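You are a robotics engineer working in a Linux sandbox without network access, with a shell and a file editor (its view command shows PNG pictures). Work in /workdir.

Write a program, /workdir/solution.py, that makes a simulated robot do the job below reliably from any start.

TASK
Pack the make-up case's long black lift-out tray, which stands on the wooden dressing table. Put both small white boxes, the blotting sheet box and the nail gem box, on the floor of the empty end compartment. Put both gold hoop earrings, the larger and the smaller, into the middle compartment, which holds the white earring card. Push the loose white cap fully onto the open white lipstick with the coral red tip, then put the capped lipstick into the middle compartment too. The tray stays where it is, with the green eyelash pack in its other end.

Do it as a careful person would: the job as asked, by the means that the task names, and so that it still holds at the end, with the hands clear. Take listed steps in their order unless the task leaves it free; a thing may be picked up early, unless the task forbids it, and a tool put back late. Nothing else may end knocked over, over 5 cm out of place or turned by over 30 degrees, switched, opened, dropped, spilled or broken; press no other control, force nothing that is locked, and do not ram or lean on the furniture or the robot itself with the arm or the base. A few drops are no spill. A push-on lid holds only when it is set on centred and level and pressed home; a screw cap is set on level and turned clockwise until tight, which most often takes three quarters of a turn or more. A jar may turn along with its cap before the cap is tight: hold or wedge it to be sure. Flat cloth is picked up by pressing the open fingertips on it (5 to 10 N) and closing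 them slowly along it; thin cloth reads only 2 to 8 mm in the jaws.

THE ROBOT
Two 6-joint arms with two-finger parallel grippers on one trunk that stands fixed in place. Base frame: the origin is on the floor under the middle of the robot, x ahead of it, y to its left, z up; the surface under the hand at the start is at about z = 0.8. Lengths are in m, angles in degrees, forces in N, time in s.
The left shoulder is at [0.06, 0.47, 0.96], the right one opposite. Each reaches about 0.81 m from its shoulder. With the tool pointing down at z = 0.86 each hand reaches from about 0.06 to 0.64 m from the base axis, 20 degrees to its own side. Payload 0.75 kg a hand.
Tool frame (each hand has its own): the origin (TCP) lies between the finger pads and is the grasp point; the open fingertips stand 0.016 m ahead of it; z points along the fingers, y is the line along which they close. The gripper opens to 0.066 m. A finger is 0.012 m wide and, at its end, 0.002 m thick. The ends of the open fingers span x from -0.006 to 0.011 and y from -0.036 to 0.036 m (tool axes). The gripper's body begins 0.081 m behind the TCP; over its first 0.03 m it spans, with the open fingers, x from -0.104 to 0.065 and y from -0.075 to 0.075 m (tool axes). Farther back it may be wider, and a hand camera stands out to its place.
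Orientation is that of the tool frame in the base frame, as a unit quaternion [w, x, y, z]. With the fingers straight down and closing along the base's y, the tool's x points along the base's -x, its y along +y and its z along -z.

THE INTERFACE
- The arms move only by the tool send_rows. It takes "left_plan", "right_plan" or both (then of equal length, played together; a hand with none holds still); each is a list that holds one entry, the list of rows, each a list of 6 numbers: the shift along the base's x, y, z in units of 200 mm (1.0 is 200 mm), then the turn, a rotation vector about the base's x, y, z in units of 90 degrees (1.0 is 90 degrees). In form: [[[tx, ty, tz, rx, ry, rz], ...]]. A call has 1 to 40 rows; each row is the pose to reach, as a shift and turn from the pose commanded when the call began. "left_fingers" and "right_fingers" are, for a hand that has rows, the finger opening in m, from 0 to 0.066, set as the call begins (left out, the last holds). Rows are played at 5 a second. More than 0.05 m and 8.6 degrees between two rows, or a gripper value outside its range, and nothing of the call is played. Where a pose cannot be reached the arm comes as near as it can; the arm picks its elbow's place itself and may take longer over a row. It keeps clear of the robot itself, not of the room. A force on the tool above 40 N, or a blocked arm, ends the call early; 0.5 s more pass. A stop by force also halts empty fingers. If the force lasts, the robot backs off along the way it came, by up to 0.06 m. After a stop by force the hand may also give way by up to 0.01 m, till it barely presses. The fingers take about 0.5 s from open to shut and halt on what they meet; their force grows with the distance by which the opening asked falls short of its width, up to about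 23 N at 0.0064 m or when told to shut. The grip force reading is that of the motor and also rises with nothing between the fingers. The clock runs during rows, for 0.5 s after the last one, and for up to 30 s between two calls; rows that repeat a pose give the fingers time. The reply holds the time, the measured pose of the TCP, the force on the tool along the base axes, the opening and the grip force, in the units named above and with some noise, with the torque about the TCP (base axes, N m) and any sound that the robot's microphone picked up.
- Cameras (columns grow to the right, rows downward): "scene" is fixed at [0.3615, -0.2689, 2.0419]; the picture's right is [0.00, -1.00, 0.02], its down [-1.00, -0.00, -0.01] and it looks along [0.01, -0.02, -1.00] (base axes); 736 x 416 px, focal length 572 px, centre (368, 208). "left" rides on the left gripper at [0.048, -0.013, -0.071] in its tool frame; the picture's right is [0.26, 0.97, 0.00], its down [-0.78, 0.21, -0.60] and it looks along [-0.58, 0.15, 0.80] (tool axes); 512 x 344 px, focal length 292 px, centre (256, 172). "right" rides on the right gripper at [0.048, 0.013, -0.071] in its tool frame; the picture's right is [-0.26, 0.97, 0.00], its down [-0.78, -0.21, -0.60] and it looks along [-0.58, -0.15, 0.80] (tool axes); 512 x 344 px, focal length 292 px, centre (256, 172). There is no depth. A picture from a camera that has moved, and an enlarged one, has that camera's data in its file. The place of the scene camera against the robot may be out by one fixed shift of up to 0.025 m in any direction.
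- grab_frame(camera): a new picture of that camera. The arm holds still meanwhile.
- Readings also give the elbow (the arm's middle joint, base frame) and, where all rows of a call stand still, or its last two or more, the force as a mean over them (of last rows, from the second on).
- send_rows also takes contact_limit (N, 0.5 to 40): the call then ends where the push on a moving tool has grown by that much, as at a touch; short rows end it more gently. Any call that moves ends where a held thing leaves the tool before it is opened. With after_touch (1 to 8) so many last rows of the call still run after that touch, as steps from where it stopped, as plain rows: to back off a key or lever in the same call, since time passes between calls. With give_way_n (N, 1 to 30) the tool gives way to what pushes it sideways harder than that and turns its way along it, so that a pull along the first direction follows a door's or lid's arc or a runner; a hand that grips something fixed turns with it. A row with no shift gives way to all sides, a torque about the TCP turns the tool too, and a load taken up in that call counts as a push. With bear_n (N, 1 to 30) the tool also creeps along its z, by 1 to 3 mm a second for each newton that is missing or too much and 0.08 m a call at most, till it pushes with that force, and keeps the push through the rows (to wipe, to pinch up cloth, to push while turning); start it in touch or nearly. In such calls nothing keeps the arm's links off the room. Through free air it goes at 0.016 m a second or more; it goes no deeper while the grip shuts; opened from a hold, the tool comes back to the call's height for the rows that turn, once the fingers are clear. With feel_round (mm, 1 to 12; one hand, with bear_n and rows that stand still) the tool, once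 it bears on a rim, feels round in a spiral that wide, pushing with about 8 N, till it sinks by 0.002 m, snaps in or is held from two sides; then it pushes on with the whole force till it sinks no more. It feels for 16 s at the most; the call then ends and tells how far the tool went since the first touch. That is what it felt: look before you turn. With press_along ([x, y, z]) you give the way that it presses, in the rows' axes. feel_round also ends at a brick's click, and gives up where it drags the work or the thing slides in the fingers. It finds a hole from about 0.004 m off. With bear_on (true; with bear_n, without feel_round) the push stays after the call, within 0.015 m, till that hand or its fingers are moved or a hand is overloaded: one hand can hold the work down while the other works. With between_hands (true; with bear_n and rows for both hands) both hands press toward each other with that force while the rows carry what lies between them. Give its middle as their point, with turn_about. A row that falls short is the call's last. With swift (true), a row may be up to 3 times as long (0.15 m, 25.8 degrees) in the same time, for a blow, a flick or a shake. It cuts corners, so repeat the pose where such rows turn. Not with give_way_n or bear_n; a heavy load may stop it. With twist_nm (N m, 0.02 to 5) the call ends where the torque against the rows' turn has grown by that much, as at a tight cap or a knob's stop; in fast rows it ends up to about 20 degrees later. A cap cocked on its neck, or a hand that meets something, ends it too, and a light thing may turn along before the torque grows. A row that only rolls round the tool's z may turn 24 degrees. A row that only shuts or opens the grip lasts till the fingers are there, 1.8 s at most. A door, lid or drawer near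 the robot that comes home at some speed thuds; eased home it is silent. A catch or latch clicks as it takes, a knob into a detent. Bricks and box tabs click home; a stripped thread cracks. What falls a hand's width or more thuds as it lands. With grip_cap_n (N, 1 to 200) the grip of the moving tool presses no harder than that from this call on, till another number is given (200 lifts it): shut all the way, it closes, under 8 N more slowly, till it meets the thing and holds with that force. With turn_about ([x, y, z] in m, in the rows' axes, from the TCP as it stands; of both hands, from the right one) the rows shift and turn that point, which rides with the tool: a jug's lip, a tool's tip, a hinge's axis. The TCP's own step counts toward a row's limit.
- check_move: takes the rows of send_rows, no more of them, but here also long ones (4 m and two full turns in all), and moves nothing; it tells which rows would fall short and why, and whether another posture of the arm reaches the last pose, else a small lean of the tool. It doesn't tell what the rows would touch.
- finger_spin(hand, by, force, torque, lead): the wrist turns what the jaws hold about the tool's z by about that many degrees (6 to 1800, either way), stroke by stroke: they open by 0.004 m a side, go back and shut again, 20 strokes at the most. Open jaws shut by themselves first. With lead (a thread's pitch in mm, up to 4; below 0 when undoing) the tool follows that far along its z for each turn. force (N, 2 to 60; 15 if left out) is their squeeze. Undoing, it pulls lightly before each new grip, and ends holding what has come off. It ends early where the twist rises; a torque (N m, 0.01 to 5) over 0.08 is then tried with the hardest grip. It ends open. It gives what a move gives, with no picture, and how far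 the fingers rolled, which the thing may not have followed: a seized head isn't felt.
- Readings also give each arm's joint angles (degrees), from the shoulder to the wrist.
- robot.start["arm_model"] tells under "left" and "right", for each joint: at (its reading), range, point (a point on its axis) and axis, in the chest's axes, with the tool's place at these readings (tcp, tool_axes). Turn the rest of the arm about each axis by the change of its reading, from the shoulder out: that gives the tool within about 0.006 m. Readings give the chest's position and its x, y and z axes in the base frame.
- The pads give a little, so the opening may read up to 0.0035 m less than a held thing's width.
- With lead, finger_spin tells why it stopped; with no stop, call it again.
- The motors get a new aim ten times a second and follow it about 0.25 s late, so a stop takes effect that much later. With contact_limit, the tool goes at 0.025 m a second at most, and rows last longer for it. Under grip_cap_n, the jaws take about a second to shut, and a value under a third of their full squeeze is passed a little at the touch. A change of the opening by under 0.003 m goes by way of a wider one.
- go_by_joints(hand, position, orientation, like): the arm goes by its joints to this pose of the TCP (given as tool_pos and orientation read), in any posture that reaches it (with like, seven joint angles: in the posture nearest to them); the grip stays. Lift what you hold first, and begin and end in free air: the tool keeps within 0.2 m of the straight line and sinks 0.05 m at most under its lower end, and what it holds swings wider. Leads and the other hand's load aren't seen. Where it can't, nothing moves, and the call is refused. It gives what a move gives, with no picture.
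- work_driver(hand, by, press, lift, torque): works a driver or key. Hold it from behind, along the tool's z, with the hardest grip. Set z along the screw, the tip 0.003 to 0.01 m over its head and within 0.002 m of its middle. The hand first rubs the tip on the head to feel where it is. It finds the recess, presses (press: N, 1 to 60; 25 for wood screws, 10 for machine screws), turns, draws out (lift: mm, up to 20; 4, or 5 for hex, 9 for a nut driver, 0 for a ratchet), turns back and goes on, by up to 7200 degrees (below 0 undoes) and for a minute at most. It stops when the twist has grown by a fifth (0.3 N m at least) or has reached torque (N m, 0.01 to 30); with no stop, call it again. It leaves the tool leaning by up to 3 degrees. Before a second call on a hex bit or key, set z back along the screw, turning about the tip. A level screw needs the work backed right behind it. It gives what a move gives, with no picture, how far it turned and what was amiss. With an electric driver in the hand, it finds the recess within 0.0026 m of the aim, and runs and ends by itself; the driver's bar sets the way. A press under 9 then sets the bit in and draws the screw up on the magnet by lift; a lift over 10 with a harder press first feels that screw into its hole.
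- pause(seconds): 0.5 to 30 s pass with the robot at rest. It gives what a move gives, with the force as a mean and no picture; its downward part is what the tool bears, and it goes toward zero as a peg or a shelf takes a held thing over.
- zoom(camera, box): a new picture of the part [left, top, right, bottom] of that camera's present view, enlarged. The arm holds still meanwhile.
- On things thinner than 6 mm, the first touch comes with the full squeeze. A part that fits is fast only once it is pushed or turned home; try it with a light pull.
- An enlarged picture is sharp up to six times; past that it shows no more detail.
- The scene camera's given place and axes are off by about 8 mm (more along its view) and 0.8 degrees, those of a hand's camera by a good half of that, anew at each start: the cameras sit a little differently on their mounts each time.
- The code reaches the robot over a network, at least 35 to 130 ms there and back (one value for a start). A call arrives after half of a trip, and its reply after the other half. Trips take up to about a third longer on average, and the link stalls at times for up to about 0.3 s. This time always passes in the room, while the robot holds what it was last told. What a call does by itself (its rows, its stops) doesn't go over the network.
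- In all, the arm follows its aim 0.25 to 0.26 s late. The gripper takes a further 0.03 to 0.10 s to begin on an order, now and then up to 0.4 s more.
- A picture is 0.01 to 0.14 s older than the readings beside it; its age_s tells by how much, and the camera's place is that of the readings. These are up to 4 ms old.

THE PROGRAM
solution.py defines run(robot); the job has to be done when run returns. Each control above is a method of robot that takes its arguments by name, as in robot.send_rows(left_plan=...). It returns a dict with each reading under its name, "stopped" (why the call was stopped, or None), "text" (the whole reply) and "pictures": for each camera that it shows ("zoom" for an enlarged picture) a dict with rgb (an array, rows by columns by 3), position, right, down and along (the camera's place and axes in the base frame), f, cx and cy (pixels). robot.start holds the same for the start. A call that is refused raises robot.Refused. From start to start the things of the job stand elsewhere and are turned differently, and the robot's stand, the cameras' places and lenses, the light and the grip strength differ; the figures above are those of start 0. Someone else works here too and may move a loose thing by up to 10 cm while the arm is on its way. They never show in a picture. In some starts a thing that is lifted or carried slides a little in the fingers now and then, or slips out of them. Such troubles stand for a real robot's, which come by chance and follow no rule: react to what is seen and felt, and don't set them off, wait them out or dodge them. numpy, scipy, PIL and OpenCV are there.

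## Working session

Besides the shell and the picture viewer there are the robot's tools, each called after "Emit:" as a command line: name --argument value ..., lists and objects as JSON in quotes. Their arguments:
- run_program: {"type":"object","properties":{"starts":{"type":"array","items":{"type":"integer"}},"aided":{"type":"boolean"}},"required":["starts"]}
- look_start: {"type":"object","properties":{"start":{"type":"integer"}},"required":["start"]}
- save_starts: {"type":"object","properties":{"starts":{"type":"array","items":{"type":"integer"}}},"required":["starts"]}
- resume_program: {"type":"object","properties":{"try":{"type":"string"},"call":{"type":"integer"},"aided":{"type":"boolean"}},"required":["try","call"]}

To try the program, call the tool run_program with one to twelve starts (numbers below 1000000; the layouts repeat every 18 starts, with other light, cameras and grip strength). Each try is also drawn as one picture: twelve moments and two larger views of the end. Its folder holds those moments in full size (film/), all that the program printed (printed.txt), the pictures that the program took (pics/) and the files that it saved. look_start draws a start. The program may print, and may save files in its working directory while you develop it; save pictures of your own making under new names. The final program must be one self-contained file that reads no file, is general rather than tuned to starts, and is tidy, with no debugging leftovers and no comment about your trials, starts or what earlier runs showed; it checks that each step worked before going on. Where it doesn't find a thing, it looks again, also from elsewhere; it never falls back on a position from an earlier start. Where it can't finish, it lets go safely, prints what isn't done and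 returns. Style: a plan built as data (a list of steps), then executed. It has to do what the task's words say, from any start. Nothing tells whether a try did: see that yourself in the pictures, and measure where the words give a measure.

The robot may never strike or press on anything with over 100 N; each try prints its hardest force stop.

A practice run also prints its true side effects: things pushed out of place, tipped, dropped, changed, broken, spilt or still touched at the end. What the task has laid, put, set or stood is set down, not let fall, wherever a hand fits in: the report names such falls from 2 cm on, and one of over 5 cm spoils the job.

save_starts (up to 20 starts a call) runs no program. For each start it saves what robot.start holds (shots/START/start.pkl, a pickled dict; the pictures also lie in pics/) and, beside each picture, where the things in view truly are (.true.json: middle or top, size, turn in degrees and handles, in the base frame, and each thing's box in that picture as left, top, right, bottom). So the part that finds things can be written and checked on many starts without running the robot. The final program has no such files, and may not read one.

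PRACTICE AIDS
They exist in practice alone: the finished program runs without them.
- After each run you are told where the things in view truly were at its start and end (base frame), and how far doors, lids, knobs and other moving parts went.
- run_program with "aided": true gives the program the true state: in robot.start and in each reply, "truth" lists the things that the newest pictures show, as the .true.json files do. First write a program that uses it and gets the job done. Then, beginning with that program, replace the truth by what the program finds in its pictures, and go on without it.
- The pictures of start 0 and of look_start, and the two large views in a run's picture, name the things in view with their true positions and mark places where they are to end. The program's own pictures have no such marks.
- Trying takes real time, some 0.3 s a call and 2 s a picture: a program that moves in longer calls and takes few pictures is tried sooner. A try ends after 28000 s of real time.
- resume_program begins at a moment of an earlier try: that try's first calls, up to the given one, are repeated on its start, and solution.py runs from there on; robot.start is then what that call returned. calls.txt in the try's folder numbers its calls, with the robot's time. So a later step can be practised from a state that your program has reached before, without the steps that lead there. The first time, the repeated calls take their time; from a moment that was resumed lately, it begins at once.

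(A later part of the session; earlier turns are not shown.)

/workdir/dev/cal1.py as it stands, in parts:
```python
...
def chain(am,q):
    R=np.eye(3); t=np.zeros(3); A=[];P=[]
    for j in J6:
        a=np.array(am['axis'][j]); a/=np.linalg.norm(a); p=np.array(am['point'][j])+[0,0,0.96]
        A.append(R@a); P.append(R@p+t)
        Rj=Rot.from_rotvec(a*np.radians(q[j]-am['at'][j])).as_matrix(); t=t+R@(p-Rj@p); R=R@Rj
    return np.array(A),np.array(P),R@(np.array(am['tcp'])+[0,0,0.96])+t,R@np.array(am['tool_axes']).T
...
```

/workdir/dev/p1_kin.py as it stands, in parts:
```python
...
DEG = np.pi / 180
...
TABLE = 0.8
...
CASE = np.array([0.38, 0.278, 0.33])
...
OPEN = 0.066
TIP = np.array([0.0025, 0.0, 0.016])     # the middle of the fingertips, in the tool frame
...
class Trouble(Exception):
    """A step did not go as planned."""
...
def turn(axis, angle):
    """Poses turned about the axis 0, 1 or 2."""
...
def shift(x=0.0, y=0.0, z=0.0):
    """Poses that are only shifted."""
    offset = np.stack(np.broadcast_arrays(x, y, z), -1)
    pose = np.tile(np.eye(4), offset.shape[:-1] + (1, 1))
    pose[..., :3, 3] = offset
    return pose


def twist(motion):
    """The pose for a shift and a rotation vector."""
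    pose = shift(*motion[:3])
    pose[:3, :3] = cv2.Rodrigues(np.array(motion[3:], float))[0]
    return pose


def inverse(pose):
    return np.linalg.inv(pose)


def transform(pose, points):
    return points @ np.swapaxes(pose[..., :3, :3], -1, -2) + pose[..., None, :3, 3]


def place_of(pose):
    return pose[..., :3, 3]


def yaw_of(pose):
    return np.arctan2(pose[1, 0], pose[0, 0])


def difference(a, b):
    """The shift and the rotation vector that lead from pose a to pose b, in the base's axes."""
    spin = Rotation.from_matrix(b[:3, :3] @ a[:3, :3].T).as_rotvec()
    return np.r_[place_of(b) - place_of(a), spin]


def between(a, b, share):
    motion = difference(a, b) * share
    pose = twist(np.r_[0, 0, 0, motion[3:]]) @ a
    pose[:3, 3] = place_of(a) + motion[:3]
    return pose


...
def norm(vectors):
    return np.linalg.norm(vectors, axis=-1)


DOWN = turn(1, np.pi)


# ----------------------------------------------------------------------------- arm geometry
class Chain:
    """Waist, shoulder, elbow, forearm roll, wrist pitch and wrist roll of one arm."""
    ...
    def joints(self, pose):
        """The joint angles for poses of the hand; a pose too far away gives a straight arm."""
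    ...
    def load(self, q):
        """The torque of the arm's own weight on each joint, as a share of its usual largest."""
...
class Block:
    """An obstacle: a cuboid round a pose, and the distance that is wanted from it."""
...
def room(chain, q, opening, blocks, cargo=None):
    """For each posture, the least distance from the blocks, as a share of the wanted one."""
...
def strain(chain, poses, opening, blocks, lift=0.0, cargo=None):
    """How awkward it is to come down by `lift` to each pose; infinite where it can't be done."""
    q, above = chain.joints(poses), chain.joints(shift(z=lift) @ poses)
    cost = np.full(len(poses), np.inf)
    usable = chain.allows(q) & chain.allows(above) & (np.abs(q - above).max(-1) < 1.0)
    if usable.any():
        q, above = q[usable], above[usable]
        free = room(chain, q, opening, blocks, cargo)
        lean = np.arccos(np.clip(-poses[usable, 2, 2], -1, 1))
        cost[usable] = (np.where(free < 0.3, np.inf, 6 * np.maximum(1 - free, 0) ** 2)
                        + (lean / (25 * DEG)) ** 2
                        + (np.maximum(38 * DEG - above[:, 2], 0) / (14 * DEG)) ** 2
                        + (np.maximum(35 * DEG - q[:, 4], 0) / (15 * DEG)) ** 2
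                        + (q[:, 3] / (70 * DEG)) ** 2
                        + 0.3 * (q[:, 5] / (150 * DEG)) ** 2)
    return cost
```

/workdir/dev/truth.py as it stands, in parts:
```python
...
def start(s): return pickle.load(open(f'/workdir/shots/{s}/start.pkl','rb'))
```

View /tmp/m1.png

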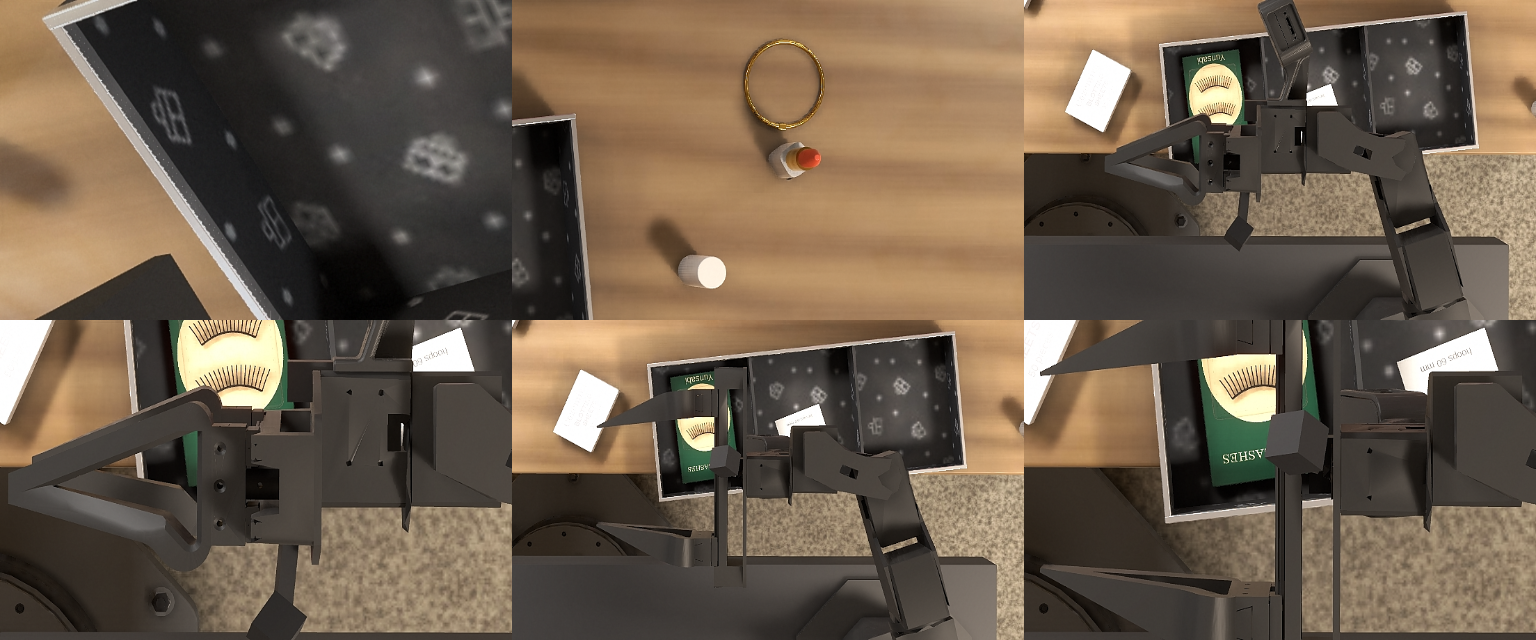

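```bash
cd /workdir && python3 - <<'EOF'
import re
s=open('dev/p1_kin.py').read()
s=s.replace('''def twist(motion):
    """The pose for a shift and a rotation vector."""
    pose = shift(*motion[:3])
    pose[:3, :3] = cv2.Rodrigues(np.array(motion[3:], float))[0]
    return pose
''','''def twist(motion):
    """Poses for shifts followed by rotation vectors."""
    motion = np.array(motion, float)
    pose = shift(*np.moveaxis(motion[..., :3], -1, 0))
    pose[..., :3, :3] = Rotation.from_rotvec(motion[..., 3:]).as_matrix()
    return pose
''')
s=s.replace('''    """The shift and the rotation vector that lead from pose a to pose b, in the base's axes."""
    spin = Rotation.from_matrix(b[:3, :3] @ a[:3, :3].T).as_rotvec()
    return np.r_[place_of(b) - place_of(a), spin]


def between(a, b, share):
    motion = difference(a, b) * share
    pose = twist(np.r_[0, 0, 0, motion[3:]]) @ a
    pose[:3, 3] = place_of(a) + motion[:3]
    return pose
''','''    """The shifts and rotation vectors that lead from pose a to poses b, in the base's axes."""
    spin = Rotation.from_matrix(b[..., :3, :3] @ a[:3, :3].T).as_rotvec()
    return np.concatenate([place_of(b) - place_of(a), spin], -1)


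def untwist(pose):
    return difference(np.eye(4), pose)


def lean_of(pose):
    """The angle between the z axis and the vertical line."""
    return np.arccos(np.minimum(np.abs(pose[..., 2, 2]), 1))


def products(*batches):
    """All products of one pose from each batch."""
    poses = np.eye(4)[None]
    for batch in batches:
        poses = (poses[:, None] @ np.reshape(batch, (1, -1, 4, 4))).reshape(-1, 4, 4)
    return poses
''')
s=s.replace('''        lean = np.arccos(np.clip(-poses[usable, 2, 2], -1, 1))
''','').replace("(lean / (25 * DEG)) ** 2","(lean_of(poses[usable]) / (25 * DEG)) ** 2")
s=s.replace('''DOWN = turn(1, np.pi)
''','''DOWN = turn(1, np.pi)
YAWS = turn(2, np.arange(24) * 15 * DEG)
''')
open('dev/p1_kin.py','w').write(s)
EOF
cat > dev/p2_arm.py <<'EOF'


# ----------------------------------------------------------------------------- calibration

class Calibration:
    """A Kalman filter for the tray's place and for how arms and cameras differ from their data.

    An arm has an offset and a sag for each joint, a height, and a shift and turn of its camera.
    """

    ARM = np.r_[np.full(6, 1.8 * DEG), np.full(6, 0.7 * DEG), 0.002,
                0.004, 0.004, 0.005, np.full(3, 0.5 * DEG)]
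    SCENE = np.r_[0.015, 0.015, 0.02, np.full(3, 0.8 * DEG)]
    TRAY = np.array([0.03, 0.03, 3 * DEG])
    PARTS = {"left": slice(0, 19), "right": slice(19, 38), "scene": slice(38, 44),
             "tray": slice(44, 47)}

    def __init__(self):
        self.covariance = np.diag(np.r_[self.ARM, self.ARM, self.SCENE, self.TRAY] ** 2)
        self.state = np.zeros(len(self.covariance))

    def part(self, name):
        return self.state[self.PARTS[name]]

    def tray(self):
        """The tray's foot. Its x axis points to the end with the eyelash pack."""
        x, y, yaw = self.part("tray")
        return shift(x, y, TABLE) @ turn(2, yaw)

    def restart_tray(self, pose):
        part = self.PARTS["tray"]
        self.state[part] = pose[0, 3], pose[1, 3], yaw_of(pose)
        self.covariance[part], self.covariance[:, part] = 0, 0
        self.covariance[part, part] = np.diag(self.TRAY**2)

    def loosen_tray(self, length):
        part = self.PARTS["tray"]
        self.covariance[part, part] += np.diag((length * np.array([1, 1, 6])) ** 2)

    def slope(self, predict):
        """How the predicted pose moves, in its own axes, with each number of the state."""
        state, back, moved = self.state, inverse(predict()), []
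        for step in np.eye(len(state)) * 1e-5:
            self.state = state + step
            moved.append(back @ predict())
        self.state = state
        return untwist(np.array(moved)).T / 1e-5

    def doubt(self, predict, noise):
        """The covariance of the predicted pose."""
        slope = self.slope(predict)
        return slope @ self.covariance @ slope.T + noise

    def update(self, predict, noise, pose, covariance):
        """Take in a pose that was fitted with the prediction and its doubt as the prior."""
        before = self.state
        for _ in range(3):
            slope = self.slope(predict)
            doubt = slope @ self.covariance @ slope.T + noise
            gain = self.covariance @ slope.T @ inverse(doubt)
            surprise = untwist(inverse(predict()) @ pose) + slope @ (self.state - before)
            self.state = before + gain @ surprise
        keep = np.eye(len(before)) - gain @ slope
        self.covariance = keep @ self.covariance @ keep.T + gain @ (noise + covariance) @ gain.T


# ----------------------------------------------------------------------------- moving

class Arm:
    """One arm. Poses are true ones; postures are the joint angles as they are read.

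    Friction lets each joint trail its aim by up to its play. The aims allow for that, and the
    play is learnt whenever a joint turns back.
    """

    PLAY = np.array([0.2, 0.75, 0.45, 0.2, 0.3, 0.2]) * DEG
    STILL = np.array([0.02, 0.03, 0.03, 0.06, 0.06, 0.15]) * DEG
    ROW_UNITS = np.array([0.2, 0.2, 0.2, 90 * DEG, 90 * DEG, 90 * DEG])
    ROW_SHIFT, ROW_TURN = 0.047, 8.2 * DEG

    def __init__(self, robot, side, calibration):
        self.robot, self.side, self.calibration = robot, side, calibration
        self.chain = Chain(robot.start["arm_model"][side], np.array(robot.start["chest position"]))
        self.play, self.slack = self.PLAY.copy(), np.zeros(6)
        self.read(robot.start)
        self.given_mount = (inverse(self.chain.pose(self.q))
                            @ camera_pose(robot.start["pictures"][side]))
        self.calibrated = False
        self.held = None

    def read(self, reply):
        tool = shift(*reply[self.side + "_tool_pos"])
        tool[:3, :3] = Rotation.from_quat(np.roll(reply[self.side + "_orientation"], -1)).as_matrix()
        self.q = self.chain.joints(tool @ shift(*TIP))
        self.opening = reply[self.side + "_opening"]
        self.reply = reply

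    def pose(self, q=None):
        q = self.q if q is None else q
        errors = self.calibration.part(self.side)
        bent = q + errors[:6] + errors[6:12] * self.chain.load(q)
        return shift(z=errors[12]) @ self.chain.pose(bent)

    def posture(self, pose):
        errors = self.calibration.part(self.side)
        q = self.chain.joints(shift(z=-errors[12]) @ pose) - errors[:6]
        return q - errors[6:12] * self.chain.load(q)

    def mount(self):
        """The camera's pose in the hand."""
        return twist(self.calibration.part(self.side)[13:]) @ self.given_mount

    def send(self, rows, **options):
        options[self.side + "_plan"] = [(np.array(rows) / self.ROW_UNITS).tolist()]
        self.read(self.robot.send_rows(**options))

    def set_fingers(self, opening):
        before = self.q
        self.send(np.zeros((1, 6)), **{self.side + "_fingers": float(opening)})
        self.slack = np.clip(self.slack - (self.q - before), -self.play, self.play)

    def aims(self, postures):
        aims, q, slack = [], self.q, self.slack
        for posture in postures:
            moving = np.abs(posture - q) > self.STILL
            slack = np.where(moving, np.sign(posture - q) * self.play, slack)
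            q = np.where(moving, posture, q)
            aims.append(q + slack)
        return np.array(aims)

    def paced(self, motions, pace):
        """Rows along the motions that begin and end gently."""
        motions = np.r_[np.zeros((1, 6)), motions]
        steps = np.diff(motions, axis=0)
        lengths = np.maximum(norm(steps[:, :3]) / self.ROW_SHIFT, norm(steps[:, 3:]) / self.ROW_TURN)
        way = np.r_[0, np.cumsum(lengths + 1e-9)]
        shares = np.r_[0.5, np.ones(max(0, int(np.ceil(way[-1] / pace - 1.25)))), 0.5, 0.25]
        marks = np.cumsum(shares) / shares.sum() * way[-1]
        return np.stack([np.interp(marks, way, column) for column in motions.T], -1)

    def learn_play(self, before, aim):
        moved, lag = self.q - before, aim - self.q
        side = np.sign(lag)
        sliding = (moved * side > 0.08 * DEG) | (np.abs(lag) > self.play)
        turned_back = (self.slack * side < 0) & (np.abs(moved).max() < 6 * DEG)
        self.play += np.where(sliding & turned_back, 0.4 * (np.abs(lag) - self.play), 0)
        self.play = np.clip(self.play, 0.3 * self.PLAY, 2.2 * self.PLAY)
        self.slack = np.where(sliding, side * self.play, lag)

    def follow(self, postures, pace=1.0, **options):
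        """Move through the postures. Gives the reason if the robot stopped on the way."""
        while len(postures):
            before, aims = self.q, self.aims(postures)
            tools = self.chain.pose(np.r_[[before + self.slack], aims]) @ shift(*-TIP)
            motions = difference(tools[0], tools[1:])
            in_one_call = np.logical_and.accumulate(norm(motions[:, 3:]) < 150 * DEG)
            count = max(1, in_one_call.sum())
            while len(rows := self.paced(motions[:count], pace)) > 40:
                count, pace = (count * 3 // 4, pace) if count > 1 else (1, pace * 1.3)
            self.send(rows, **options)
            if self.reply["stopped"]:
                self.slack = np.zeros(6)
                return self.reply["stopped"]
            self.learn_play(before, aims[count - 1])
            postures = postures[count:]
        return None

    def line(self, start, end, spacing=0.02):
        """Postures that lead the fingertips straight from one posture to another."""
        ends = place_of(self.chain.pose(np.array([start, end])))
        count = 1 + int(max(norm(ends[1] - ends[0]) / spacing, np.abs(end - start).max() / 0.15))
        poses = self.chain.pose(np.linspace(start, end, count + 1)[1:])
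        poses[:, :3, 3] = np.linspace(*ends, count + 1)[1:]
        return self.chain.joints(poses)

    def slide(self, pose, pace=0.5, **options):
        """Go straight to a pose nearby. Gives the reason if the robot stopped on the way."""
        postures = self.line(self.q, self.posture(pose), 0.005)
        if np.abs(np.diff(np.r_[[self.q], postures], axis=0)).max() > 0.5:
            raise Trouble("the wrist would have to swing round")
        return self.follow(postures, pace, **options)

    def settle(self, pose, within=0.0005, rounds=6):
        """Go to a pose nearby and correct the miss till it is small."""
        for _ in range(rounds):
            miss = difference(self.pose(), pose)
            if norm(miss[:3]) < within and norm(miss[3:]) < 0.3 * DEG + 5 * within:
                return
            if reason := self.slide(pose):
                raise Trouble(reason)

    def route(self, goal, blocks, cargo):
        """The shortest of a few ways to a posture that keeps clear of the blocks."""
        def drawn_back(q, front):
            x, y, z = place_of(self.chain.pose(q))
            via = self.chain.joints(shift(min(x, front), y, max(z, TABLE + 0.15)) @ DOWN)
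            return np.r_[via[:5], q[5]]

        ways = [[goal]]
        for front in (0.5, 0.4, 0.34, 0.28, 0.22):
            first, last = drawn_back(self.q, front), drawn_back(goal, front)
            ways += [[first, goal], [last, goal], [first, last, goal]]
        at_ends = room(self.chain, np.array([self.q, goal]), self.opening, blocks, cargo).min()
        rated = []
        for way in ways:
            postures = np.concatenate([self.line(a, b) for a, b in zip([self.q] + way, way)])
            steps = np.abs(np.diff(np.r_[[self.q], postures], axis=0)).max(1)
            free = room(self.chain, postures, self.opening, blocks, cargo).min()
            if steps.max() < 0.5 and free > min(0.3, at_ends - 0.05):
                rated.append((steps.sum() + 30 * max(0, min(1, at_ends) - free), postures))
        if not rated:
            raise Trouble("there is no free way for the arm")
        return min(rated, key=lambda pair: pair[0])[1]

    def travel(self, pose, blocks, cargo=None):
        if reason := self.follow(self.route(self.posture(pose), blocks, cargo)):
            raise Trouble(reason)


def camera_pose(data):
    """The pose that is given with a picture."""
    pose = shift(*data["position"])
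    axes = np.stack([data["right"], data["down"], data["along"]], 1)
    pose[:3, :3] = Rotation.from_matrix(axes).as_matrix()
    return pose
EOF
cat > dev/gather.py <<'EOF'


import pickle
class Proxy:
    def __init__(s,robot): s.r=robot; s.start=robot.start; s.Refused=robot.Refused; s.log=[('start',{},robot.start)]
    def __getattr__(s,n):
        def f(**k):
            r=getattr(s.r,n)(**k); s.log.append((n,k,r))
            if r['stopped']: print('STOP',r['stopped'])
            return r
        return f
def run(robot):
    robot=Proxy(robot); np.set_printoptions(precision=2,suppress=True,linewidth=170)
    try: gather(robot)
    finally: pickle.dump(robot.log,open('log.pkl','wb'))
def gather(robot):
    cal=Calibration(); arms={h:Arm(robot,h,cal) for h in('left','right')}
    B=[Block(shift(-.05,0,.7),np.array([.5,1.2,.27]),.02)]
    def tag(t): robot.log.append(('tag',t,{}))
    def park(a):
        p=a.pose(); 
        if p[0,3]>0.25 and len(B)==1: a.slide(shift(x=0.25-p[0,3])@p,1.0)
        sg=1 if a.side=='left' else -1
        a.travel(shift(.085,sg*.2,1.03)@turn(2,-sg*60*DEG)@DOWN,B)
    for a in arms.values(): park(a)
    tag('scene'); r=robot.grab_frame(camera='scene'); T={}
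    def note(r):
        for t in r.get('truth',[]):
            n=t['name']; T[n if n!='hoop earring' else 'hoop%d'%round(t['size'][0]*1000)]=t
    note(robot.start); note(r)
    for l in (0,322):
        for t in (0,182): robot.zoom(camera='scene',box=[l,t,l+414,t+234])
    def P(t,z=TABLE): return shift(t['centre'][0],t['centre'][1],z)@turn(2,t['yaw']*DEG)
    tray=P(T['lift-out tray']); c=T['lipstick cap']['centre']
    B+=[Block(shift(c[0]+.402,c[1]+.168,.965),CASE,.03),Block(shift(.6,0,.8),np.array([.7,2,.12]),.015)]
    for a in arms.values():
        seen=[]
        cand=products(tray@shift([-.12,0,.12],0,.05),YAWS,turn(0,np.array([-20,0,20])*DEG),DOWN@turn(1,np.array([-20,0,20])*DEG),shift(.02,0,[-.08,-.14]))
        cost=strain(a.chain,cand,OPEN,B); q=a.chain.joints(cand)
        if np.isfinite(cost).sum()<100 or cost.min()>0.7: print('skip',a.side); continue
        for i in range(6):
            nov=np.min([norm((q-s)*[1.5,1.5,1.5,1,1,.4]) for s in seen],0) if seen else 0
            k=np.argmin(0.25*cost-nov+0.15*np.abs(q-a.q).max(1)); seen.append(q[k])
            a.travel(cand[k],B); tag('cal'); note(robot.grab_frame(camera=a.side))
            print(a.side,'cal',q[k]/DEG,difference(a.pose(),cand[k])[:3]*1e3,robot.log[-3][2]['time'])
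        for n,z in (('blotting sheet box',.011),('nail gem box',.011),('hoop60',0),('hoop62',0),('lipstick cap',.027),('lipstick',.06)):
            if n not in T or (T[n]['centre'][1]-tray[1,3]>0)!=(a.side=='left') and abs(tray[1,3])<.3: continue
            cand=products(P(T[n],TABLE+z),YAWS,DOWN@turn(1,np.arange(-30,31,10)*DEG),shift(.025,0,-.085))
            cost=strain(a.chain,cand,OPEN,B); k=np.argmin(cost+0.1*np.abs(a.chain.joints(cand)-a.q).max(1))
            if not np.isfinite(cost[k]): print('no look',n); continue
            a.travel(cand[k],B); e=[]
            for j in range(4):
                e.append(norm(difference(a.pose(),cand[k])[:3])*1e3); a.settle(cand[k],0.0003,1)
            print(a.side,n,np.array(e),'play',a.play/DEG)
            tag(n); r=robot.grab_frame(camera=a.side); note(r); p=r['pictures'][a.side]
            if n.startswith('lip') or n=='hoop62':
                v=transform(inverse(camera_pose(p)),np.array([T[n]['centre']]))[0]; u=v[:2]/v[2]*p['f']+[p['cx'],p['cy']]
                l=int(np.clip(u[0]-128,0,256)); t=int(np.clip(u[1]-86,0,172)); robot.zoom(camera=a.side,box=[l,t,l+256,t+172])
            if n.startswith('lip'):
                cand=products(P(T[n],TABLE+.03),YAWS,DOWN@turn(1,np.array([-25,25])*DEG),shift(.07,0,-.07))
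                cost=strain(a.chain,cand,OPEN,B); cam=place_of(cand@a.given_mount)
                k=np.argmin(0.1*cost+cam[:,2]*20); a.travel(cand[k],B); tag(n+' side'); r=robot.grab_frame(camera=a.side); p=r['pictures'][a.side]
                v=transform(inverse(camera_pose(p)),np.array([T[n]['centre']]))[0]; u=v[:2]/v[2]*p['f']+[p['cx'],p['cy']]
                l=int(np.clip(u[0]-96,0,320)); t=int(np.clip(u[1]-64,0,215)); robot.zoom(camera=a.side,box=[l,t,l+192,t+129])
        park(a)
EOF
cat dev/p1_kin.py dev/p2_arm.py dev/gather.py > solution.py
cat > dev/fake.py <<'EOF'
"""crude kinematic stand-in robot for smoke tests (no pictures of its own)"""
import pickle,json,numpy as np
from scipy.spatial.transform import Rotation as R
class Fake:
    class Refused(Exception): pass
    def __init__(s,n):
        s.start=pickle.load(open(f'/workdir/shots/{n}/start.pkl','rb')); s.start['truth']=sum([json.load(open(f'/workdir/shots/{n}/pics/000_{c}.true.json'))['things'] for c in('scene','left','right')],[]); s.r=dict(s.start); s.t=0
    def send_rows(s,**k):
        for h in('left','right'):
            if h+'_plan' in k:
                rows=np.array(k[h+'_plan'][0]); d=np.diff(np.r_[np.zeros((1,6)),rows],axis=0); assert len(rows)<=40 and np.linalg.norm(d[:,:3],axis=1).max()<.25 and np.linalg.norm(d[:,3:],axis=1).max()<8.6/90
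                s.r=dict(s.r); s.r[h+'_tool_pos']=list(np.array(s.r[h+'_tool_pos'])+rows[-1,:3]*.2); s.t+=len(rows)*.2+.6; s.r['time']=s.t
                s.r[h+'_orientation']=list(np.roll((R.from_rotvec(rows[-1,3:]*np.pi/2)*R.from_quat(np.roll(s.r[h+'_orientation'],-1))).as_quat(),1))
        return s.r
    def grab_frame(s,camera): return dict(stopped=None,pictures=s.start['pictures'])
    def zoom(s,camera,box): return dict(stopped=None,pictures={'zoom':s.start['pictures'][camera]})
EOF
cd /tmp && time python3 -c "
import sys; sys.path[:0]=['/workdir','/workdir/dev']
import solution,fake
solution.run(fake.Fake(5))"
```

```text
left cal [-57.1   45.79  49.48  -0.    84.73   2.9 ] [-2.64 -1.21  4.43] 10.6
left cal [-58.72  14.07  95.03   0.35  42.91 -47.48] [-0.   -2.19 -7.95] 13.0
left cal [ -57.75   55.62   31.9     0.     92.49 -162.75] [-3.35 -1.   -1.22] 17.0
left cal [ -49.92   29.94   66.72  -13.7    68.36 -136.53] [-1.38 -2.12  0.67] 18.6
left cal [-69.03  38.84  65.89  20.    69.06 -75.22] [ 2.    0.09 15.81] 22.0
left cal [-59.45  32.63  73.57   6.02  54.53 162.88] [ 1.1  -1.59 -3.61] 29.6
left blotting sheet box [4.91 4.   5.97 0.06] play [0.2  0.75 0.45 0.2  0.3  0.2 ]
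left nail gem box [ 3.12 11.86  0.01  0.01] play [0.2  0.75 0.45 0.2  0.3  0.2 ]
left hoop60 [ 3.84 10.05  2.11  0.15] play [0.2  0.75 0.45 0.2  0.3  0.2 ]
right cal [52.17 30.11 63.48 -0.   86.42  7.17] [-2.62  1.84  2.29] 52.200000000000024
right cal [ 32.18 -13.88 123.01   9.8   44.07 -66.81] [ 0.83  2.62 -5.19] 54.60000000000002
right cal [  39.66   22.11   86.86    0.     71.03 -155.34] [-1.33 -1.47 -1.71] 58.200000000000024
right cal [  63.21   53.32   28.69  -17.55  108.43 -150.84] [-0.93 -1.71 -3.26] 60.00000000000002
right cal [  50.26   36.33   53.77    0.     89.89 -129.74] [ -1.66   2.41 -12.83] 62.00000000000002
right cal [ 57.58   4.59 100.98 -20.39  69.47 -11.03] [-0.27  2.05 -9.89] 65.60000000000002
right hoop62 [3.88 9.19 6.78 0.24] play [0.2  0.75 0.45 0.2  0.3  0.2 ]
right lipstick cap [7.51 1.4  0.24 0.24] play [0.2  0.75 0.45 0.2  0.3  0.2 ]
right lipstick [5.36 6.12 2.43 0.1 ] play [0.2  0.75 0.45 0.2  0.3  0.2 ]
real	0m2.769s
user	0m2.202s
sys	0m0.207s
```

```bash
cd /workdir && python3 - <<'EOF'
s=open('dev/p2_arm.py').read()
a=s.index('    def aims(self, postures):'); b=s.index('    def paced(')
s=s[:a]+'''    def aims(self, postures):
        """For each posture, the aim that gets the joints there and how far they will trail it."""
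        aims, slacks, q, slack = [], [], self.q, self.slack
        for posture in postures:
            moving = np.abs(posture - q) > self.STILL
            slack = np.where(moving, np.sign(posture - q) * self.play, slack)
            q = np.where(moving, posture, q)
            aims.append(q + slack)
            slacks.append(slack)
        return np.array(aims), np.array(slacks)

'''+s[b:]
a=s.index('    def learn_play('); b=s.index('    def follow(')
s=s[:a]+'''    def learn_play(self, before, aim, slack):
        wanted, moved = aim - slack - before, self.q - before
        if np.abs(wanted).max() > 5 * DEG:
            self.slack = slack
            return
        side, pushed = np.sign(slack), np.abs(wanted) > self.STILL
        stuck = pushed & (np.abs(wanted) > 0.05 * DEG) & (moved * side < 0.3 * np.abs(wanted))
        turned_back = pushed & (self.slack * side < 0)
        self.play += np.where(turned_back, 0.4 * (wanted - moved) * side, 0) + 0.05 * stuck * self.play
        self.play = np.clip(self.play, 0.3 * self.PLAY, 2.2 * self.PLAY)
        self.slack = np.where(pushed, side * self.play * np.where(stuck, 0.75, 1),
                              np.clip(slack - moved, -self.play, self.play))

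'''+s[b:]
s=s.replace('before, aims = self.q, self.aims(postures)','before, (aims, slacks) = self.q, self.aims(postures)').replace('self.learn_play(before, aims[count - 1])','self.learn_play(before, aims[count - 1], slacks[count - 1])')
open('dev/p2_arm.py','w').write(s)
EOF
cat dev/p1_kin.py dev/p2_arm.py dev/gather.py > solution.py; cd /tmp && python3 -c "
import sys; sys.path[:0]=['/workdir','/workdir/dev']
import solution,fake
solution.run(fake.Fake(5))" | tail -3
```

```text
right hoop62 [6.35 6.84 2.   2.02] play [0.06 0.23 0.14 0.06 0.3  0.2 ]
right lipstick cap [3.45 3.56 2.01 2.  ] play [0.06 0.23 0.14 0.06 0.09 0.06]
right lipstick [0.53 0.85 0.85 0.85] play [0.06 0.23 0.14 0.06 0.09 0.06]
```

Emit:
run_program --starts '[5]' --aided true

```text
start 5: the program ran to its end; ended at 104 s after 81 calls; force stops 0; side effects: none; picture: runs/006_start5/film.png
truly, at the start (base frame, m): blotting sheet box middle [0.306, 0.246, 0.811], turned 115.0 degrees; lift-out tray card compartment top [0.35, 0.019, 0.803], turned -90.0 degrees; nail gem box middle [0.388, 0.141, 0.811], turned 106.0 degrees; hoop earring middle [0.443, -0.516, 0.802], turned -104.0 degrees; lift-out tray jewellery compartment top [0.35, -0.1, 0.803], turned -90.0 degrees; hoop earring middle [0.477, 0.06, 0.802], turned 86.0 degrees; lipstick middle [0.298, -0.389, 0.833], turned 104.0 degrees; lipstick cap middle [0.27, -0.35, 0.823], turned -90.0 degrees; lift-out tray middle [0.35, -0.1, 0.826], turned -90.0 degrees; earring card middle [0.378, -0.1, 0.803], turned -76.0 degrees; false eyelash pack middle [0.35, -0.219, 0.812], turned -88.0 degrees; bronzer compact lid middle [0.54, 0.15, 0.813], turned to -0.0 degrees (shut 0.0, open 120.0); bronzer compact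 middle [0.54, 0.15, 0.804], turned -90.0 degrees; make-up case left latch middle [0.532, -0.184, 1.267], turned to -0.0 degrees (shut 0.0, open 120.0); make-up case plain lid middle [0.672, -0.279, 1.139], turned to -0.0 degrees (shut 0.0, open 92.0); rinsing bowl middle [0.54, 0.29, 0.828], turned -90.0 degrees
truly, at the end (base frame, m): blotting sheet box middle [0.306, 0.246, 0.811], turned 115.0 degrees; lift-out tray card compartment top [0.35, 0.019, 0.803], turned -90.0 degrees; nail gem box middle [0.388, 0.141, 0.811], turned 106.0 degrees; hoop earring middle [0.443, -0.516, 0.802], turned -104.0 degrees; lift-out tray jewellery compartment top [0.35, -0.1, 0.803], turned -90.0 degrees; hoop earring middle [0.477, 0.06, 0.802], turned 86.0 degrees; lipstick middle [0.298, -0.389, 0.833], turned 104.0 degrees; lipstick cap middle [0.27, -0.35, 0.823], turned -90.0 degrees; false eyelash pack middle [0.35, -0.219, 0.812], turned -88.0 degrees; lift-out tray middle [0.35, -0.1, 0.826], turned -90.0 degrees; earring card middle [0.378, -0.1, 0.803], turned -76.0 degrees
truly, parts that move: bronzer compact lid turns from 0 (shut) to 120 (open) degrees: -0 at the start, -0 to -0 on the way, -0 at the end; make-up case left latch turns from 0 (shut) to 120 (open) degrees: -0 at the start, -0 to -0 on the way, -0 at the end; make-up case plain lid turns from 0 (shut) to 92 (open) degrees: -0 at the start, -0 to -0 on the way, -0 at the end; make-up case handle lid turns from 0 (shut) to 92 (open) degrees: -0 at the start, -0 to -0 on the way, -0 at the end
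left cal [-57.1   45.79  49.48  -0.    84.73   2.9 ] [-0.15 -1.21  9.48] 11.1
left cal [-58.72  14.07  95.03   0.35  42.91 -47.48] [-0.66  1.3  -2.37] 13.6
left cal [ -57.75   55.62   31.9     0.     92.49 -162.75] [ 0.28 -1.59  2.  ] 17.7
left cal [ -49.92   29.94   66.72  -13.7    68.36 -136.53] [-0.98  0.5   3.68] 19.7
left cal [-69.03  38.84  65.89  20.    69.06 -75.22] [ 2.72 -1.2  -4.37] 23.4
left cal [-59.45  32.63  73.57   6.02  54.53 162.88] [ 0.5   0.48 -0.15] 31.1
left blotting sheet box [10.96  0.76  0.81  0.79] play [0.21 0.82 0.46 0.21 0.12 0.3 ]
left nail gem box [4.45 1.35 2.53 3.13] play [0.19 1.05 0.35 0.13 0.14 0.3 ]
left hoop60 [5.91 3.21 3.65 7.19] play [0.13 1.48 0.14 0.06 0.09 0.27]
right cal [52.17 30.11 63.48 -0.   86.42  7.17] [-0.56 -0.75  5.77] 59.3
right cal [ 32.18 -13.88 123.01   9.8   44.07 -66.81] [ 2.27  0.36 -5.  ] 61.8
right cal [  39.66   22.11   86.86    0.     71.03 -155.34] [0.62 0.37 1.57] 65.5
right cal [  63.21   53.32   28.69  -17.55  108.43 -150.84] [-1.33 -1.02  3.48] 67.5
right cal [  50.26   36.33   53.77    0.     89.89 -129.74] [-0.23 -0.44  8.11] 69.7
right cal [ 57.58   4.59 100.98 -20.39  69.47 -11.03] [  1.28   1.4  -11.45] 73.4
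right hoop62 [3.04 2.01 2.46 1.67] play [0.08 0.99 0.4  0.06 0.21 0.11]
right lipstick cap [3.38 3.24 2.49 1.3 ] play [0.08 0.77 0.29 0.06 0.29 0.11]
right lipstick [5.84 1.79 1.4  1.94] play [0.09 0.93 0.3  0.06 0.21 0.11]
```

```bash
cd /workdir && cat > dev/fric2.py <<'EOF'
import sys,pickle; sys.path.insert(0,'/workdir')
exec(open('dev/p1_kin.py').read()+open('dev/p2_arm.py').read())
np.set_printoptions(precision=2,suppress=True,linewidth=190,floatmode='fixed',sign=' ')
def table(run,side=None):
    L=pickle.load(open(run+'/log.pkl','rb'))
    class R: start=L[0][2]
    A={h:Arm(R,h,Calibration()) for h in('left','right')}; cmd={h:a.chain.pose(a.q)@shift(*-TIP) for h,a in A.items()}; out=[]
    for n,k,r in L:
        if n!='send_rows': continue
        h='left' if 'left_plan' in k else 'right'; a=A[h]; row=np.array(k[h+'_plan'][0][-1])*a.ROW_UNITS
        c=cmd[h]; c2=twist(np.r_[0,0,0,row[3:]])@c; c2[:3,3]=c[:3,3]+row[:3]; cmd[h]=c2
        qa,qb=a.chain.joints(c@shift(*TIP)),a.chain.joints(c2@shift(*TIP)); q0=a.q; a.read(r)
        out.append((h,len(k[h+'_plan'][0]),r['time'],(qb-qa)/DEG,(a.q-q0)/DEG,(qb-a.q)/DEG,a.q/DEG,r))
    return out
if __name__=='__main__':
    for h,n,t,d,m,lag,q,r in table(sys.argv[1])[int(sys.argv[2]):int(sys.argv[3])]:
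        if np.abs(d).max()>6: print(h[0],n,'LONG',np.round(d).astype(int),'lag',lag)
        else: print(h[0],n,'cmd',d,'moved',m,'lag',lag)
EOF
python3 dev/fric2.py runs/006_start5 9 60
```

```text
l 20 LONG [  6  -5   5  -7 -10 151] lag [-0.21 -2.34  2.31  1.44 -3.43 -1.20]
l 12 LONG [ 5 -4  5 -8 -8 88] lag [ 0.59 -2.29  2.31 -1.22 -3.61  1.17]
l 17 LONG [ 18 -20  33   2   8 -99] lag [-0.66 -0.93  1.63  1.27 -2.79 -1.73]
l 3 cmd [ 1.11  1.76  1.97 -2.02 -4.70  2.38] moved [ 0.89  0.12  2.11 -1.80 -4.30  1.68] lag [-0.44  0.70  1.50  1.06 -3.20 -1.03]
l 3 cmd [ 0.21  0.07 -0.99 -0.20  0.65  0.37] moved [ 0.28  0.22 -0.21 -0.11  0.49  0.33] lag [-0.51  0.56  0.72  0.96 -3.03 -0.99]
l 3 cmd [-0.49 -1.70  0.94 -0.05 -0.41 -0.03] moved [-0.07 -0.04  0.03 -0.33 -0.14  0.25] lag [-0.94 -1.10  1.62  1.23 -3.30 -1.27]
l 3 cmd [-0.01 -0.08  0.06  0.69  0.02 -0.71] moved [-0.23 -0.26 -0.03  0.22  0.11 -0.33] lag [-0.72 -0.92  1.71  1.71 -3.40 -1.64]
l 5 LONG [ -5  23 -31   1  10 -25] lag [-0.81  0.63  0.13  1.47 -1.87 -1.65]
l 3 cmd [ 0.62 -2.00 -0.28 -1.28  0.30 -0.01] moved [ 0.25  0.10 -1.03 -1.10  0.95 -0.41] lag [-0.45 -1.47  0.87  1.29 -2.52 -1.24]
l 3 cmd [-0.41 -0.72  1.65  0.46 -0.87  0.69] moved [-0.04 -0.68  1.49  0.23 -1.27  0.53] lag [-0.81 -1.52  1.03  1.52 -2.12 -1.09]
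l 3 cmd [ 0.01  2.30 -1.07 -0.03  0.85  0.04] moved [ 0.03  0.20 -0.28 -0.11  0.54  0.39] lag [-0.83  0.58  0.23  1.59 -1.81 -1.44]
l 3 cmd [-0.01  0.01 -0.49  0.14  0.13 -0.63] moved [-0.02  0.19 -0.59 -0.00  0.28 -0.35] lag [-0.81  0.40  0.33  1.73 -1.97 -1.72]
l 9 LONG [ -2  28 -48   1  21 -57] lag [-0.58  1.68 -2.70  1.08  1.10 -0.67]
l 3 cmd [ 0.80 -3.26  1.77 -1.65 -1.24  1.18] moved [ 0.42 -0.26 -0.04 -1.36 -0.31  0.73] lag [-0.20 -1.32 -0.89  0.78  0.17 -0.22]
l 3 cmd [-0.00 -1.25  1.28  0.00 -0.61 -0.01] moved [-0.02 -0.99  0.58  0.07 -0.20 -0.03] lag [-0.18 -1.58 -0.19  0.72 -0.23 -0.20]
l 4 cmd [ 0.04  2.88  0.73 -0.13 -0.49 -0.00] moved [ 0.08  0.05  1.86 -0.43 -1.10  0.11] lag [-0.22  1.25 -1.32  1.02  0.38 -0.31]
l 3 cmd [-0.43  0.27 -3.34  0.62  1.62  0.06] moved [-0.20  0.69 -3.44  0.63  2.05  0.13] lag [-0.45  0.83 -1.22  1.01 -0.05 -0.38]
l 12 LONG [-39 -68  66   0  -1 -14] lag [-0.48 -0.51  1.57  0.71 -0.88 -0.51]
r 8 LONG [-32  35 -35   0   1 -17] lag [-0.08  0.19 -0.48 -0.10  0.31  0.36]
r 9 LONG [-20 -46  60  11 -42 -75] lag [ 0.63 -1.02  0.97 -1.30 -1.81  1.47]
r 15 LONG [  8  38 -36 -10  26 -89] lag [ 0.19 -0.43  0.98 -0.18 -2.24 -0.36]
r 6 LONG [ 24  29 -55 -19  35   6] lag [ 0.28 -2.03  3.47 -0.10 -3.17  0.97]
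r 7 LONG [-13 -18  24  17 -18  22] lag [ 0.02 -3.30  2.12 -0.41 -2.40  0.38]
r 15 LONG [  9 -30  43 -22 -14 119] lag [ 0.41 -0.72  0.30 -0.89 -0.15  1.18]
r 15 LONG [-66  16   0  22 -13  19] lag [-0.44  1.02 -1.13 -0.03 -0.08  0.12]
r 3 cmd [-0.62  0.12 -0.15  0.52 -0.33 -1.86] moved [-1.00  0.37 -0.36  0.78 -0.37 -1.84] lag [-0.05  0.78 -0.93 -0.28 -0.04  0.10]
r 3 cmd [ 0.78 -1.73  1.10 -0.66 -0.00  0.49] moved [ 0.62 -0.00  0.36 -0.65 -0.00  0.25] lag [ 0.10 -0.96 -0.18 -0.29 -0.04  0.33]
r 3 cmd [-0.44 -0.43 -0.95  0.51 -0.01  0.01] moved [-0.55 -0.42 -0.12  0.65 -0.16 -0.18] lag [ 0.21 -0.97 -1.01 -0.44  0.11  0.53]
r 3 cmd [ 0.42  1.92 -0.02 -0.36  0.65  0.28] moved [ 0.26  0.03 -0.22 -0.39  0.42  0.46] lag [ 0.37  0.92 -0.81 -0.41  0.34  0.35]
r 8 LONG [ 36 -30  27   0   2  -8] lag [ 0.32 -0.01  0.18 -0.38 -0.19  0.12]
r 3 cmd [ 0.07  2.74  0.08 -0.23 -0.76 -0.00] moved [ 0.05  1.30  0.24 -0.14 -0.21 -0.22] lag [ 0.34  1.43  0.02 -0.48 -0.74  0.33]
r 3 cmd [ 0.03 -2.08 -0.91 -0.02 -0.18  0.01] moved [-0.07 -0.53 -0.42  0.05 -0.24 -0.23] lag [ 0.44 -0.12 -0.47 -0.54 -0.68  0.58]
r 3 cmd [ 0.10  0.01  0.86  0.01  0.63  0.37] moved [ 0.12 -0.32  0.28 -0.00  0.04  0.12] lag [ 0.42  0.21  0.11 -0.53 -0.09  0.83]
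r 3 cmd [-0.18  1.53 -0.02  0.01  0.01  0.25] moved [-0.00  0.32  0.04  0.01  0.12  0.47] lag [ 0.24  1.43  0.06 -0.52 -0.19  0.61]
r 8 LONG [ 46 -14  24 -32 -13  96] lag [-1.03  0.60  0.34  0.37 -1.92 -0.78]
r 7 LONG [-54  14 -31  33  20 -60] lag [-0.38  1.39 -0.86  0.58  0.02 -0.55]
r 3 cmd [-0.21 -1.88 -0.62  0.11 -0.03 -0.01] moved [-0.43 -0.12 -1.02  0.54  0.19 -0.50] lag [-0.16 -0.38 -0.46  0.16 -0.20 -0.06]
r 3 cmd [ 0.39 -0.24  0.96 -0.56 -0.57  0.50] moved [ 0.29 -0.61  0.42 -0.47 -0.35  0.45] lag [-0.06 -0.00  0.08  0.07 -0.41 -0.01]
r 3 cmd [-0.18  2.10 -0.61 -0.00  0.64  0.01] moved [ 0.01  0.70  0.03 -0.27  0.21  0.44] lag [-0.25  1.40 -0.56  0.33  0.01 -0.44]
r 3 cmd [-0.10 -1.80 -0.05  0.30 -0.01 -0.39] moved [-0.33  0.07 -0.14  0.39  0.25 -0.46] lag [-0.02 -0.47 -0.47  0.25 -0.25 -0.37]
r 6 LONG [ 42  -7  28 -33 -21  64] lag [-0.73  0.29  0.27  0.14 -1.63 -0.28]
r 12 LONG [ 20  13 -48  33  37 -77] lag [ 0.05  0.88 -0.47  0.36  0.10 -0.44]
```

```bash
cd /workdir && cat runs/005_start0/printed.txt | cut -c1-130; python3 dev/fric2.py runs/005_start0 26 50 | cut -c1-170
```

```text
y0.3
[[ 0.   0.3  0.5  0.7  0.9  1.1  1.2  1.4  1.5  1.6  1.7  1.9]
 [ 0.   0.4  0.4  0.4  0.8  0.9  1.3  1.3  1.3  1.7  2.2  2.7]
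 [ 0.   0.   0.3  0.4  0.  -0.2 -0.1  0.   0.   0.2  0.2  0.1]
 [ 0.   0.   0.   0.   0.   0.   0.   0.   0.   0.   0.   0. ]
 [ 0.   0.  -0.1 -0.1 -0.  -0.1 -0.1 -0.1 -0.1 -0.1 -0.1 -0.2]
 [ 0.   0.   0.   0.  -0.1 -0.1 -0.1 -0.1 -0.1 -0.1 -0.1 -0.1]]
y0.7
[[ 0.   0.   0.   0.3  0.4  0.2  0.3  0.3  0.4  0.3  0.3  0.3]
 [ 0.   0.4  0.7  2.1  2.1  3.2  3.5  5.2  5.6  7.   7.1  7.5]
 [ 0.   0.1 -0.1  0.2  0.2  0.2  0.2  0.3  0.3  0.5  0.4  0.5]
 [ 0.   0.   0.   0.   0.   0.   0.   0.   0.   0.   0.   0. ]
 [ 0.   0.   0.   0.   0.   0.   0.   0.   0.   0.   0.   0. ]
 [ 0.   0.   0.   0.   0.   0.   0.   0.1  0.   0.   0.   0. ]]
yaw.15
[[ 0.   0.2  0.4  0.5  0.5  0.5  0.5  0.6  0.6  0.6  0.6  0.7]
 [ 0.   0.   0.   0.1  0.3  0.3  0.3  0.3  0.3  0.3  0.3  0.3]
 [ 0.   0.   0.   0.1  0.1  0.1  0.1  0.   0.   0.1  0.1  0.1]
 [ 0.   0.   0.   0.   0.   0.   0.   0.   0.   0.   0.   0. ]
 [ 0.   0.  -0.1 -0.1 -0.1 -0.1 -0.1 -0.1  0.   0.   0.   0. ]
 [ 0.   0.2  0.2  0.2  0.5  0.8  0.8  1.1  1.1  1.5  1.5  1.8]]
rx.3
[[ 0.   0.1  0.1  0.1  0.1  0.1  0.2  0.2  0.3  0.4  0.4  0.4]
 [ 0.   1.1  1.1  1.2  1.4  0.4  0.3  0.2  0.1  0.3  0.5  0.6]
 [ 0.   0.2  0.2  0.1  0.1 -0.2 -0.2 -0.2 -0.1 -0.1 -0.1 -0.2]
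 [ 0.   0.3  0.7  0.7  1.   1.4  1.7  2.1  2.4  2.6  3.1  3.3]
 [ 0.   0.   0.   0.   0.   0.   0.  -0.1  0.   0.   0.  -0.1]
 [ 0.   0.1  0.2  0.2  0.2  0.2  0.2  0.3 -0.  -0.   0.1  0.2]]
alt
[[ 0.  -0.1 -0.1  0.2 -0.2 -0.4 -0.8  0.2 -0.3 -0.2  0.3 -0.1]
 [ 0.   0.7  0.3  0.4  1.   1.3  1.4  1.6  1.   1.   0.3  0.6]
 [ 0.  -0.1  0.1 -0.3 -0.4 -1.  -0.7 -0.8 -0.7 -0.4 -0.5 -0.3]
 [ 0.  -0.1  0.   0.   0.   0.   0.  -0.   0.   0.   0.   0.1]
 [ 0.  -0.1 -0.2  0.  -0.2 -0.2 -0.2 -0.1 -0.2 -0.2 -0.3 -0.2]
 [ 0.  -0.1 -0.1  0.   0.1  0.   0.1  0.2 -0.2 -0.1 -0.1 -0.1]]
zero
[[ 0.  -0.2 -0.3 -0.4 -0.5 -0.6 -0.7 -0.8]
 [ 0.   0.   0.   0.   0.1  0.1  0.1  0.1]
 [ 0.  -0.1 -0.1 -0.1 -0.2 -0.4 -0.4 -0.3]
 [ 0.   0.   0.   0.   0.  -0.  -0.  -0. ]
 [ 0.   0.   0.   0.   0.  -0.  -0.  -0.1]
 [ 0.   0.   0.   0.   0.   0.1  0.1  0.1]]Traceback (most recent call last):
  File "/workdir/dev/fric2.py", line 16, in <module>
    for h,n,t,d,m,lag,q,r in table(sys.argv[1])[int(sys.argv[2]):int(sys.argv[3])]:
                             ~~~~~^^^^^^^^^^^^^
  File "/workdir/dev/fric2.py", line 8, in table
    for n,k,r in L:
        ^^^^^
ValueError: too many values to unpack (expected 3)
```

```bash
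cd /workdir && cat > dev/hook0.py <<'EOF'


import pickle
class Proxy:
    def __init__(s,robot): s.r=robot; s.start=robot.start; s.Refused=robot.Refused; s.log=[('start',{},robot.start)]
    def __getattr__(s,n):
        def f(**k):
            r=getattr(s.r,n)(**k); s.log.append((n,k,r))
            if r['stopped']: print('STOP',r['stopped'])
            return r
        return f
def run(robot):
    robot=Proxy(robot); np.set_printoptions(precision=2,suppress=True,linewidth=200)
    try: probe(robot)
    finally: pickle.dump(robot.log,open('log.pkl','wb'))
EOF
cat > /tmp/pr.py <<'EOF'
def probe(robot):
    a=Arm(robot,'right',Calibration()); T=shift(*-TIP)
    aim=a.q.copy()
    def go(qs):
        nonlocal aim
        a.send(difference(a.chain.pose(aim)@T,a.chain.pose(np.array(qs))@T)); aim=np.array(qs[-1])
    g=a.chain.joints(shift(.42,-.55,.95)@DOWN); go(list(np.linspace(aim,g,12)[1:])+[g]*5)
    for j in (0,1,2,5):
        e=np.eye(6)[j]*DEG
        go([aim+1.5*e,aim+3*e,aim+3*e])
        for i in range(16): go([aim+0.06*e])
        for i in range(10): go([aim-0.25*e])
    for i in range(6): go([aim]*8)
    rng=np.random.default_rng(0)
    for i in range(16):
        t=aim+rng.normal(0,1,6)*DEG*.7; P=np.array([.4,1.6,1,.4,.6,.4])*DEG
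        go([t+P*s for s in (1,1,-.75,-.75,.5,.5,-.25,-.25,0)])
EOF
cat dev/p1_kin.py dev/p2_arm.py dev/hook0.py /tmp/pr.py > solution.py
```

```text
(no output)
```

Emit:
run_program --starts '[0]' --aided true

```text
start 0: the program ran to its end; ended at 148 s after 131 calls; force stops 0; side effects: none; picture: runs/007_start0/film.png
truly, at the start (base frame, m): blotting sheet box middle [0.338, -0.121, 0.811], turned -26.0 degrees; lift-out tray card compartment top [0.346, -0.497, 0.803], turned 96.0 degrees; nail gem box middle [0.465, -0.012, 0.811], turned -116.0 degrees; hoop earring middle [0.447, -0.719, 0.802], turned 176.0 degrees; lift-out tray jewellery compartment top [0.334, -0.379, 0.803], turned 96.0 degrees; hoop earring middle [0.614, -0.264, 0.802], turned 33.0 degrees; lipstick middle [0.395, -0.719, 0.833], turned -56.0 degrees; lift-out tray middle [0.334, -0.379, 0.826], turned 96.0 degrees; earring card middle [0.306, -0.382, 0.803], turned 110.0 degrees; false eyelash pack middle [0.322, -0.261, 0.812], turned 98.0 degrees; straightener switch middle [0.562, 0.345, 0.82], slid to 0.0 (shut 0.0, open 0.01); lipstick cap middle [0.32, -0.65, 0.823], turned -90.0 degrees; hair straightener plug middle [0.65, 0.688, 0.95], turned 0.0 degrees; hair straightener cord middle [0.629, 0.556, 0.809]; hair straightener middle [0.578, 0.261, 0.822], turned -90.0 degrees; straightener arm middle [0.585, 0.244, 0.848], turned to -0.0 degrees (shut 0.0, open 7.0)
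truly, at the end (base frame, m): blotting sheet box middle [0.338, -0.121, 0.811], turned -26.0 degrees; lift-out tray card compartment top [0.346, -0.497, 0.803], turned 96.0 degrees; nail gem box middle [0.465, -0.012, 0.811], turned -116.0 degrees; hoop earring middle [0.447, -0.719, 0.802], turned 176.0 degrees; lift-out tray jewellery compartment top [0.334, -0.379, 0.803], turned 96.0 degrees; hoop earring middle [0.614, -0.264, 0.802], turned 33.0 degrees; lipstick middle [0.395, -0.719, 0.833], turned -56.0 degrees; lipstick cap middle [0.32, -0.65, 0.823], turned -90.0 degrees; lift-out tray middle [0.334, -0.379, 0.826], turned 96.0 degrees; earring card middle [0.306, -0.382, 0.803], turned 110.0 degrees; eyeshadow palette lid middle [0.67, -0.541, 1.052], turned to -0.0 degrees (shut 0.0, open 120.0); false eyelash pack middle [0.322, -0.261, 0.812], turned 98.0 degrees; straightener switch middle [0.562, 0.345, 0.82], slid to 0.0 (shut 0.0, open 0.01); make-up case middle [0.736, -0.48, 0.965], turned 1.0 degrees; hair straightener plug middle [0.65, 0.688, 0.95], turned 0.0 degrees; hair straightener cord middle [0.629, 0.556, 0.809]
truly, parts that move: straightener switch slides from 0 (shut) to 10 (open) mm: 0 at the start, 0 to 0 on the way, 0 at the end; straightener arm turns from 0 (shut) to 7 (open) degrees: -0 at the start, -0 to -0 on the way, -0 at the end; eyeshadow palette lid turns from 0 (shut) to 120 (open) degrees: -0 at the start, -0 to -0 on the way, -0 at the end; make-up case left latch turns from 0 (shut) to 120 (open) degrees: -0 at the start, -0 to -0 on the way, -0 at the end
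```

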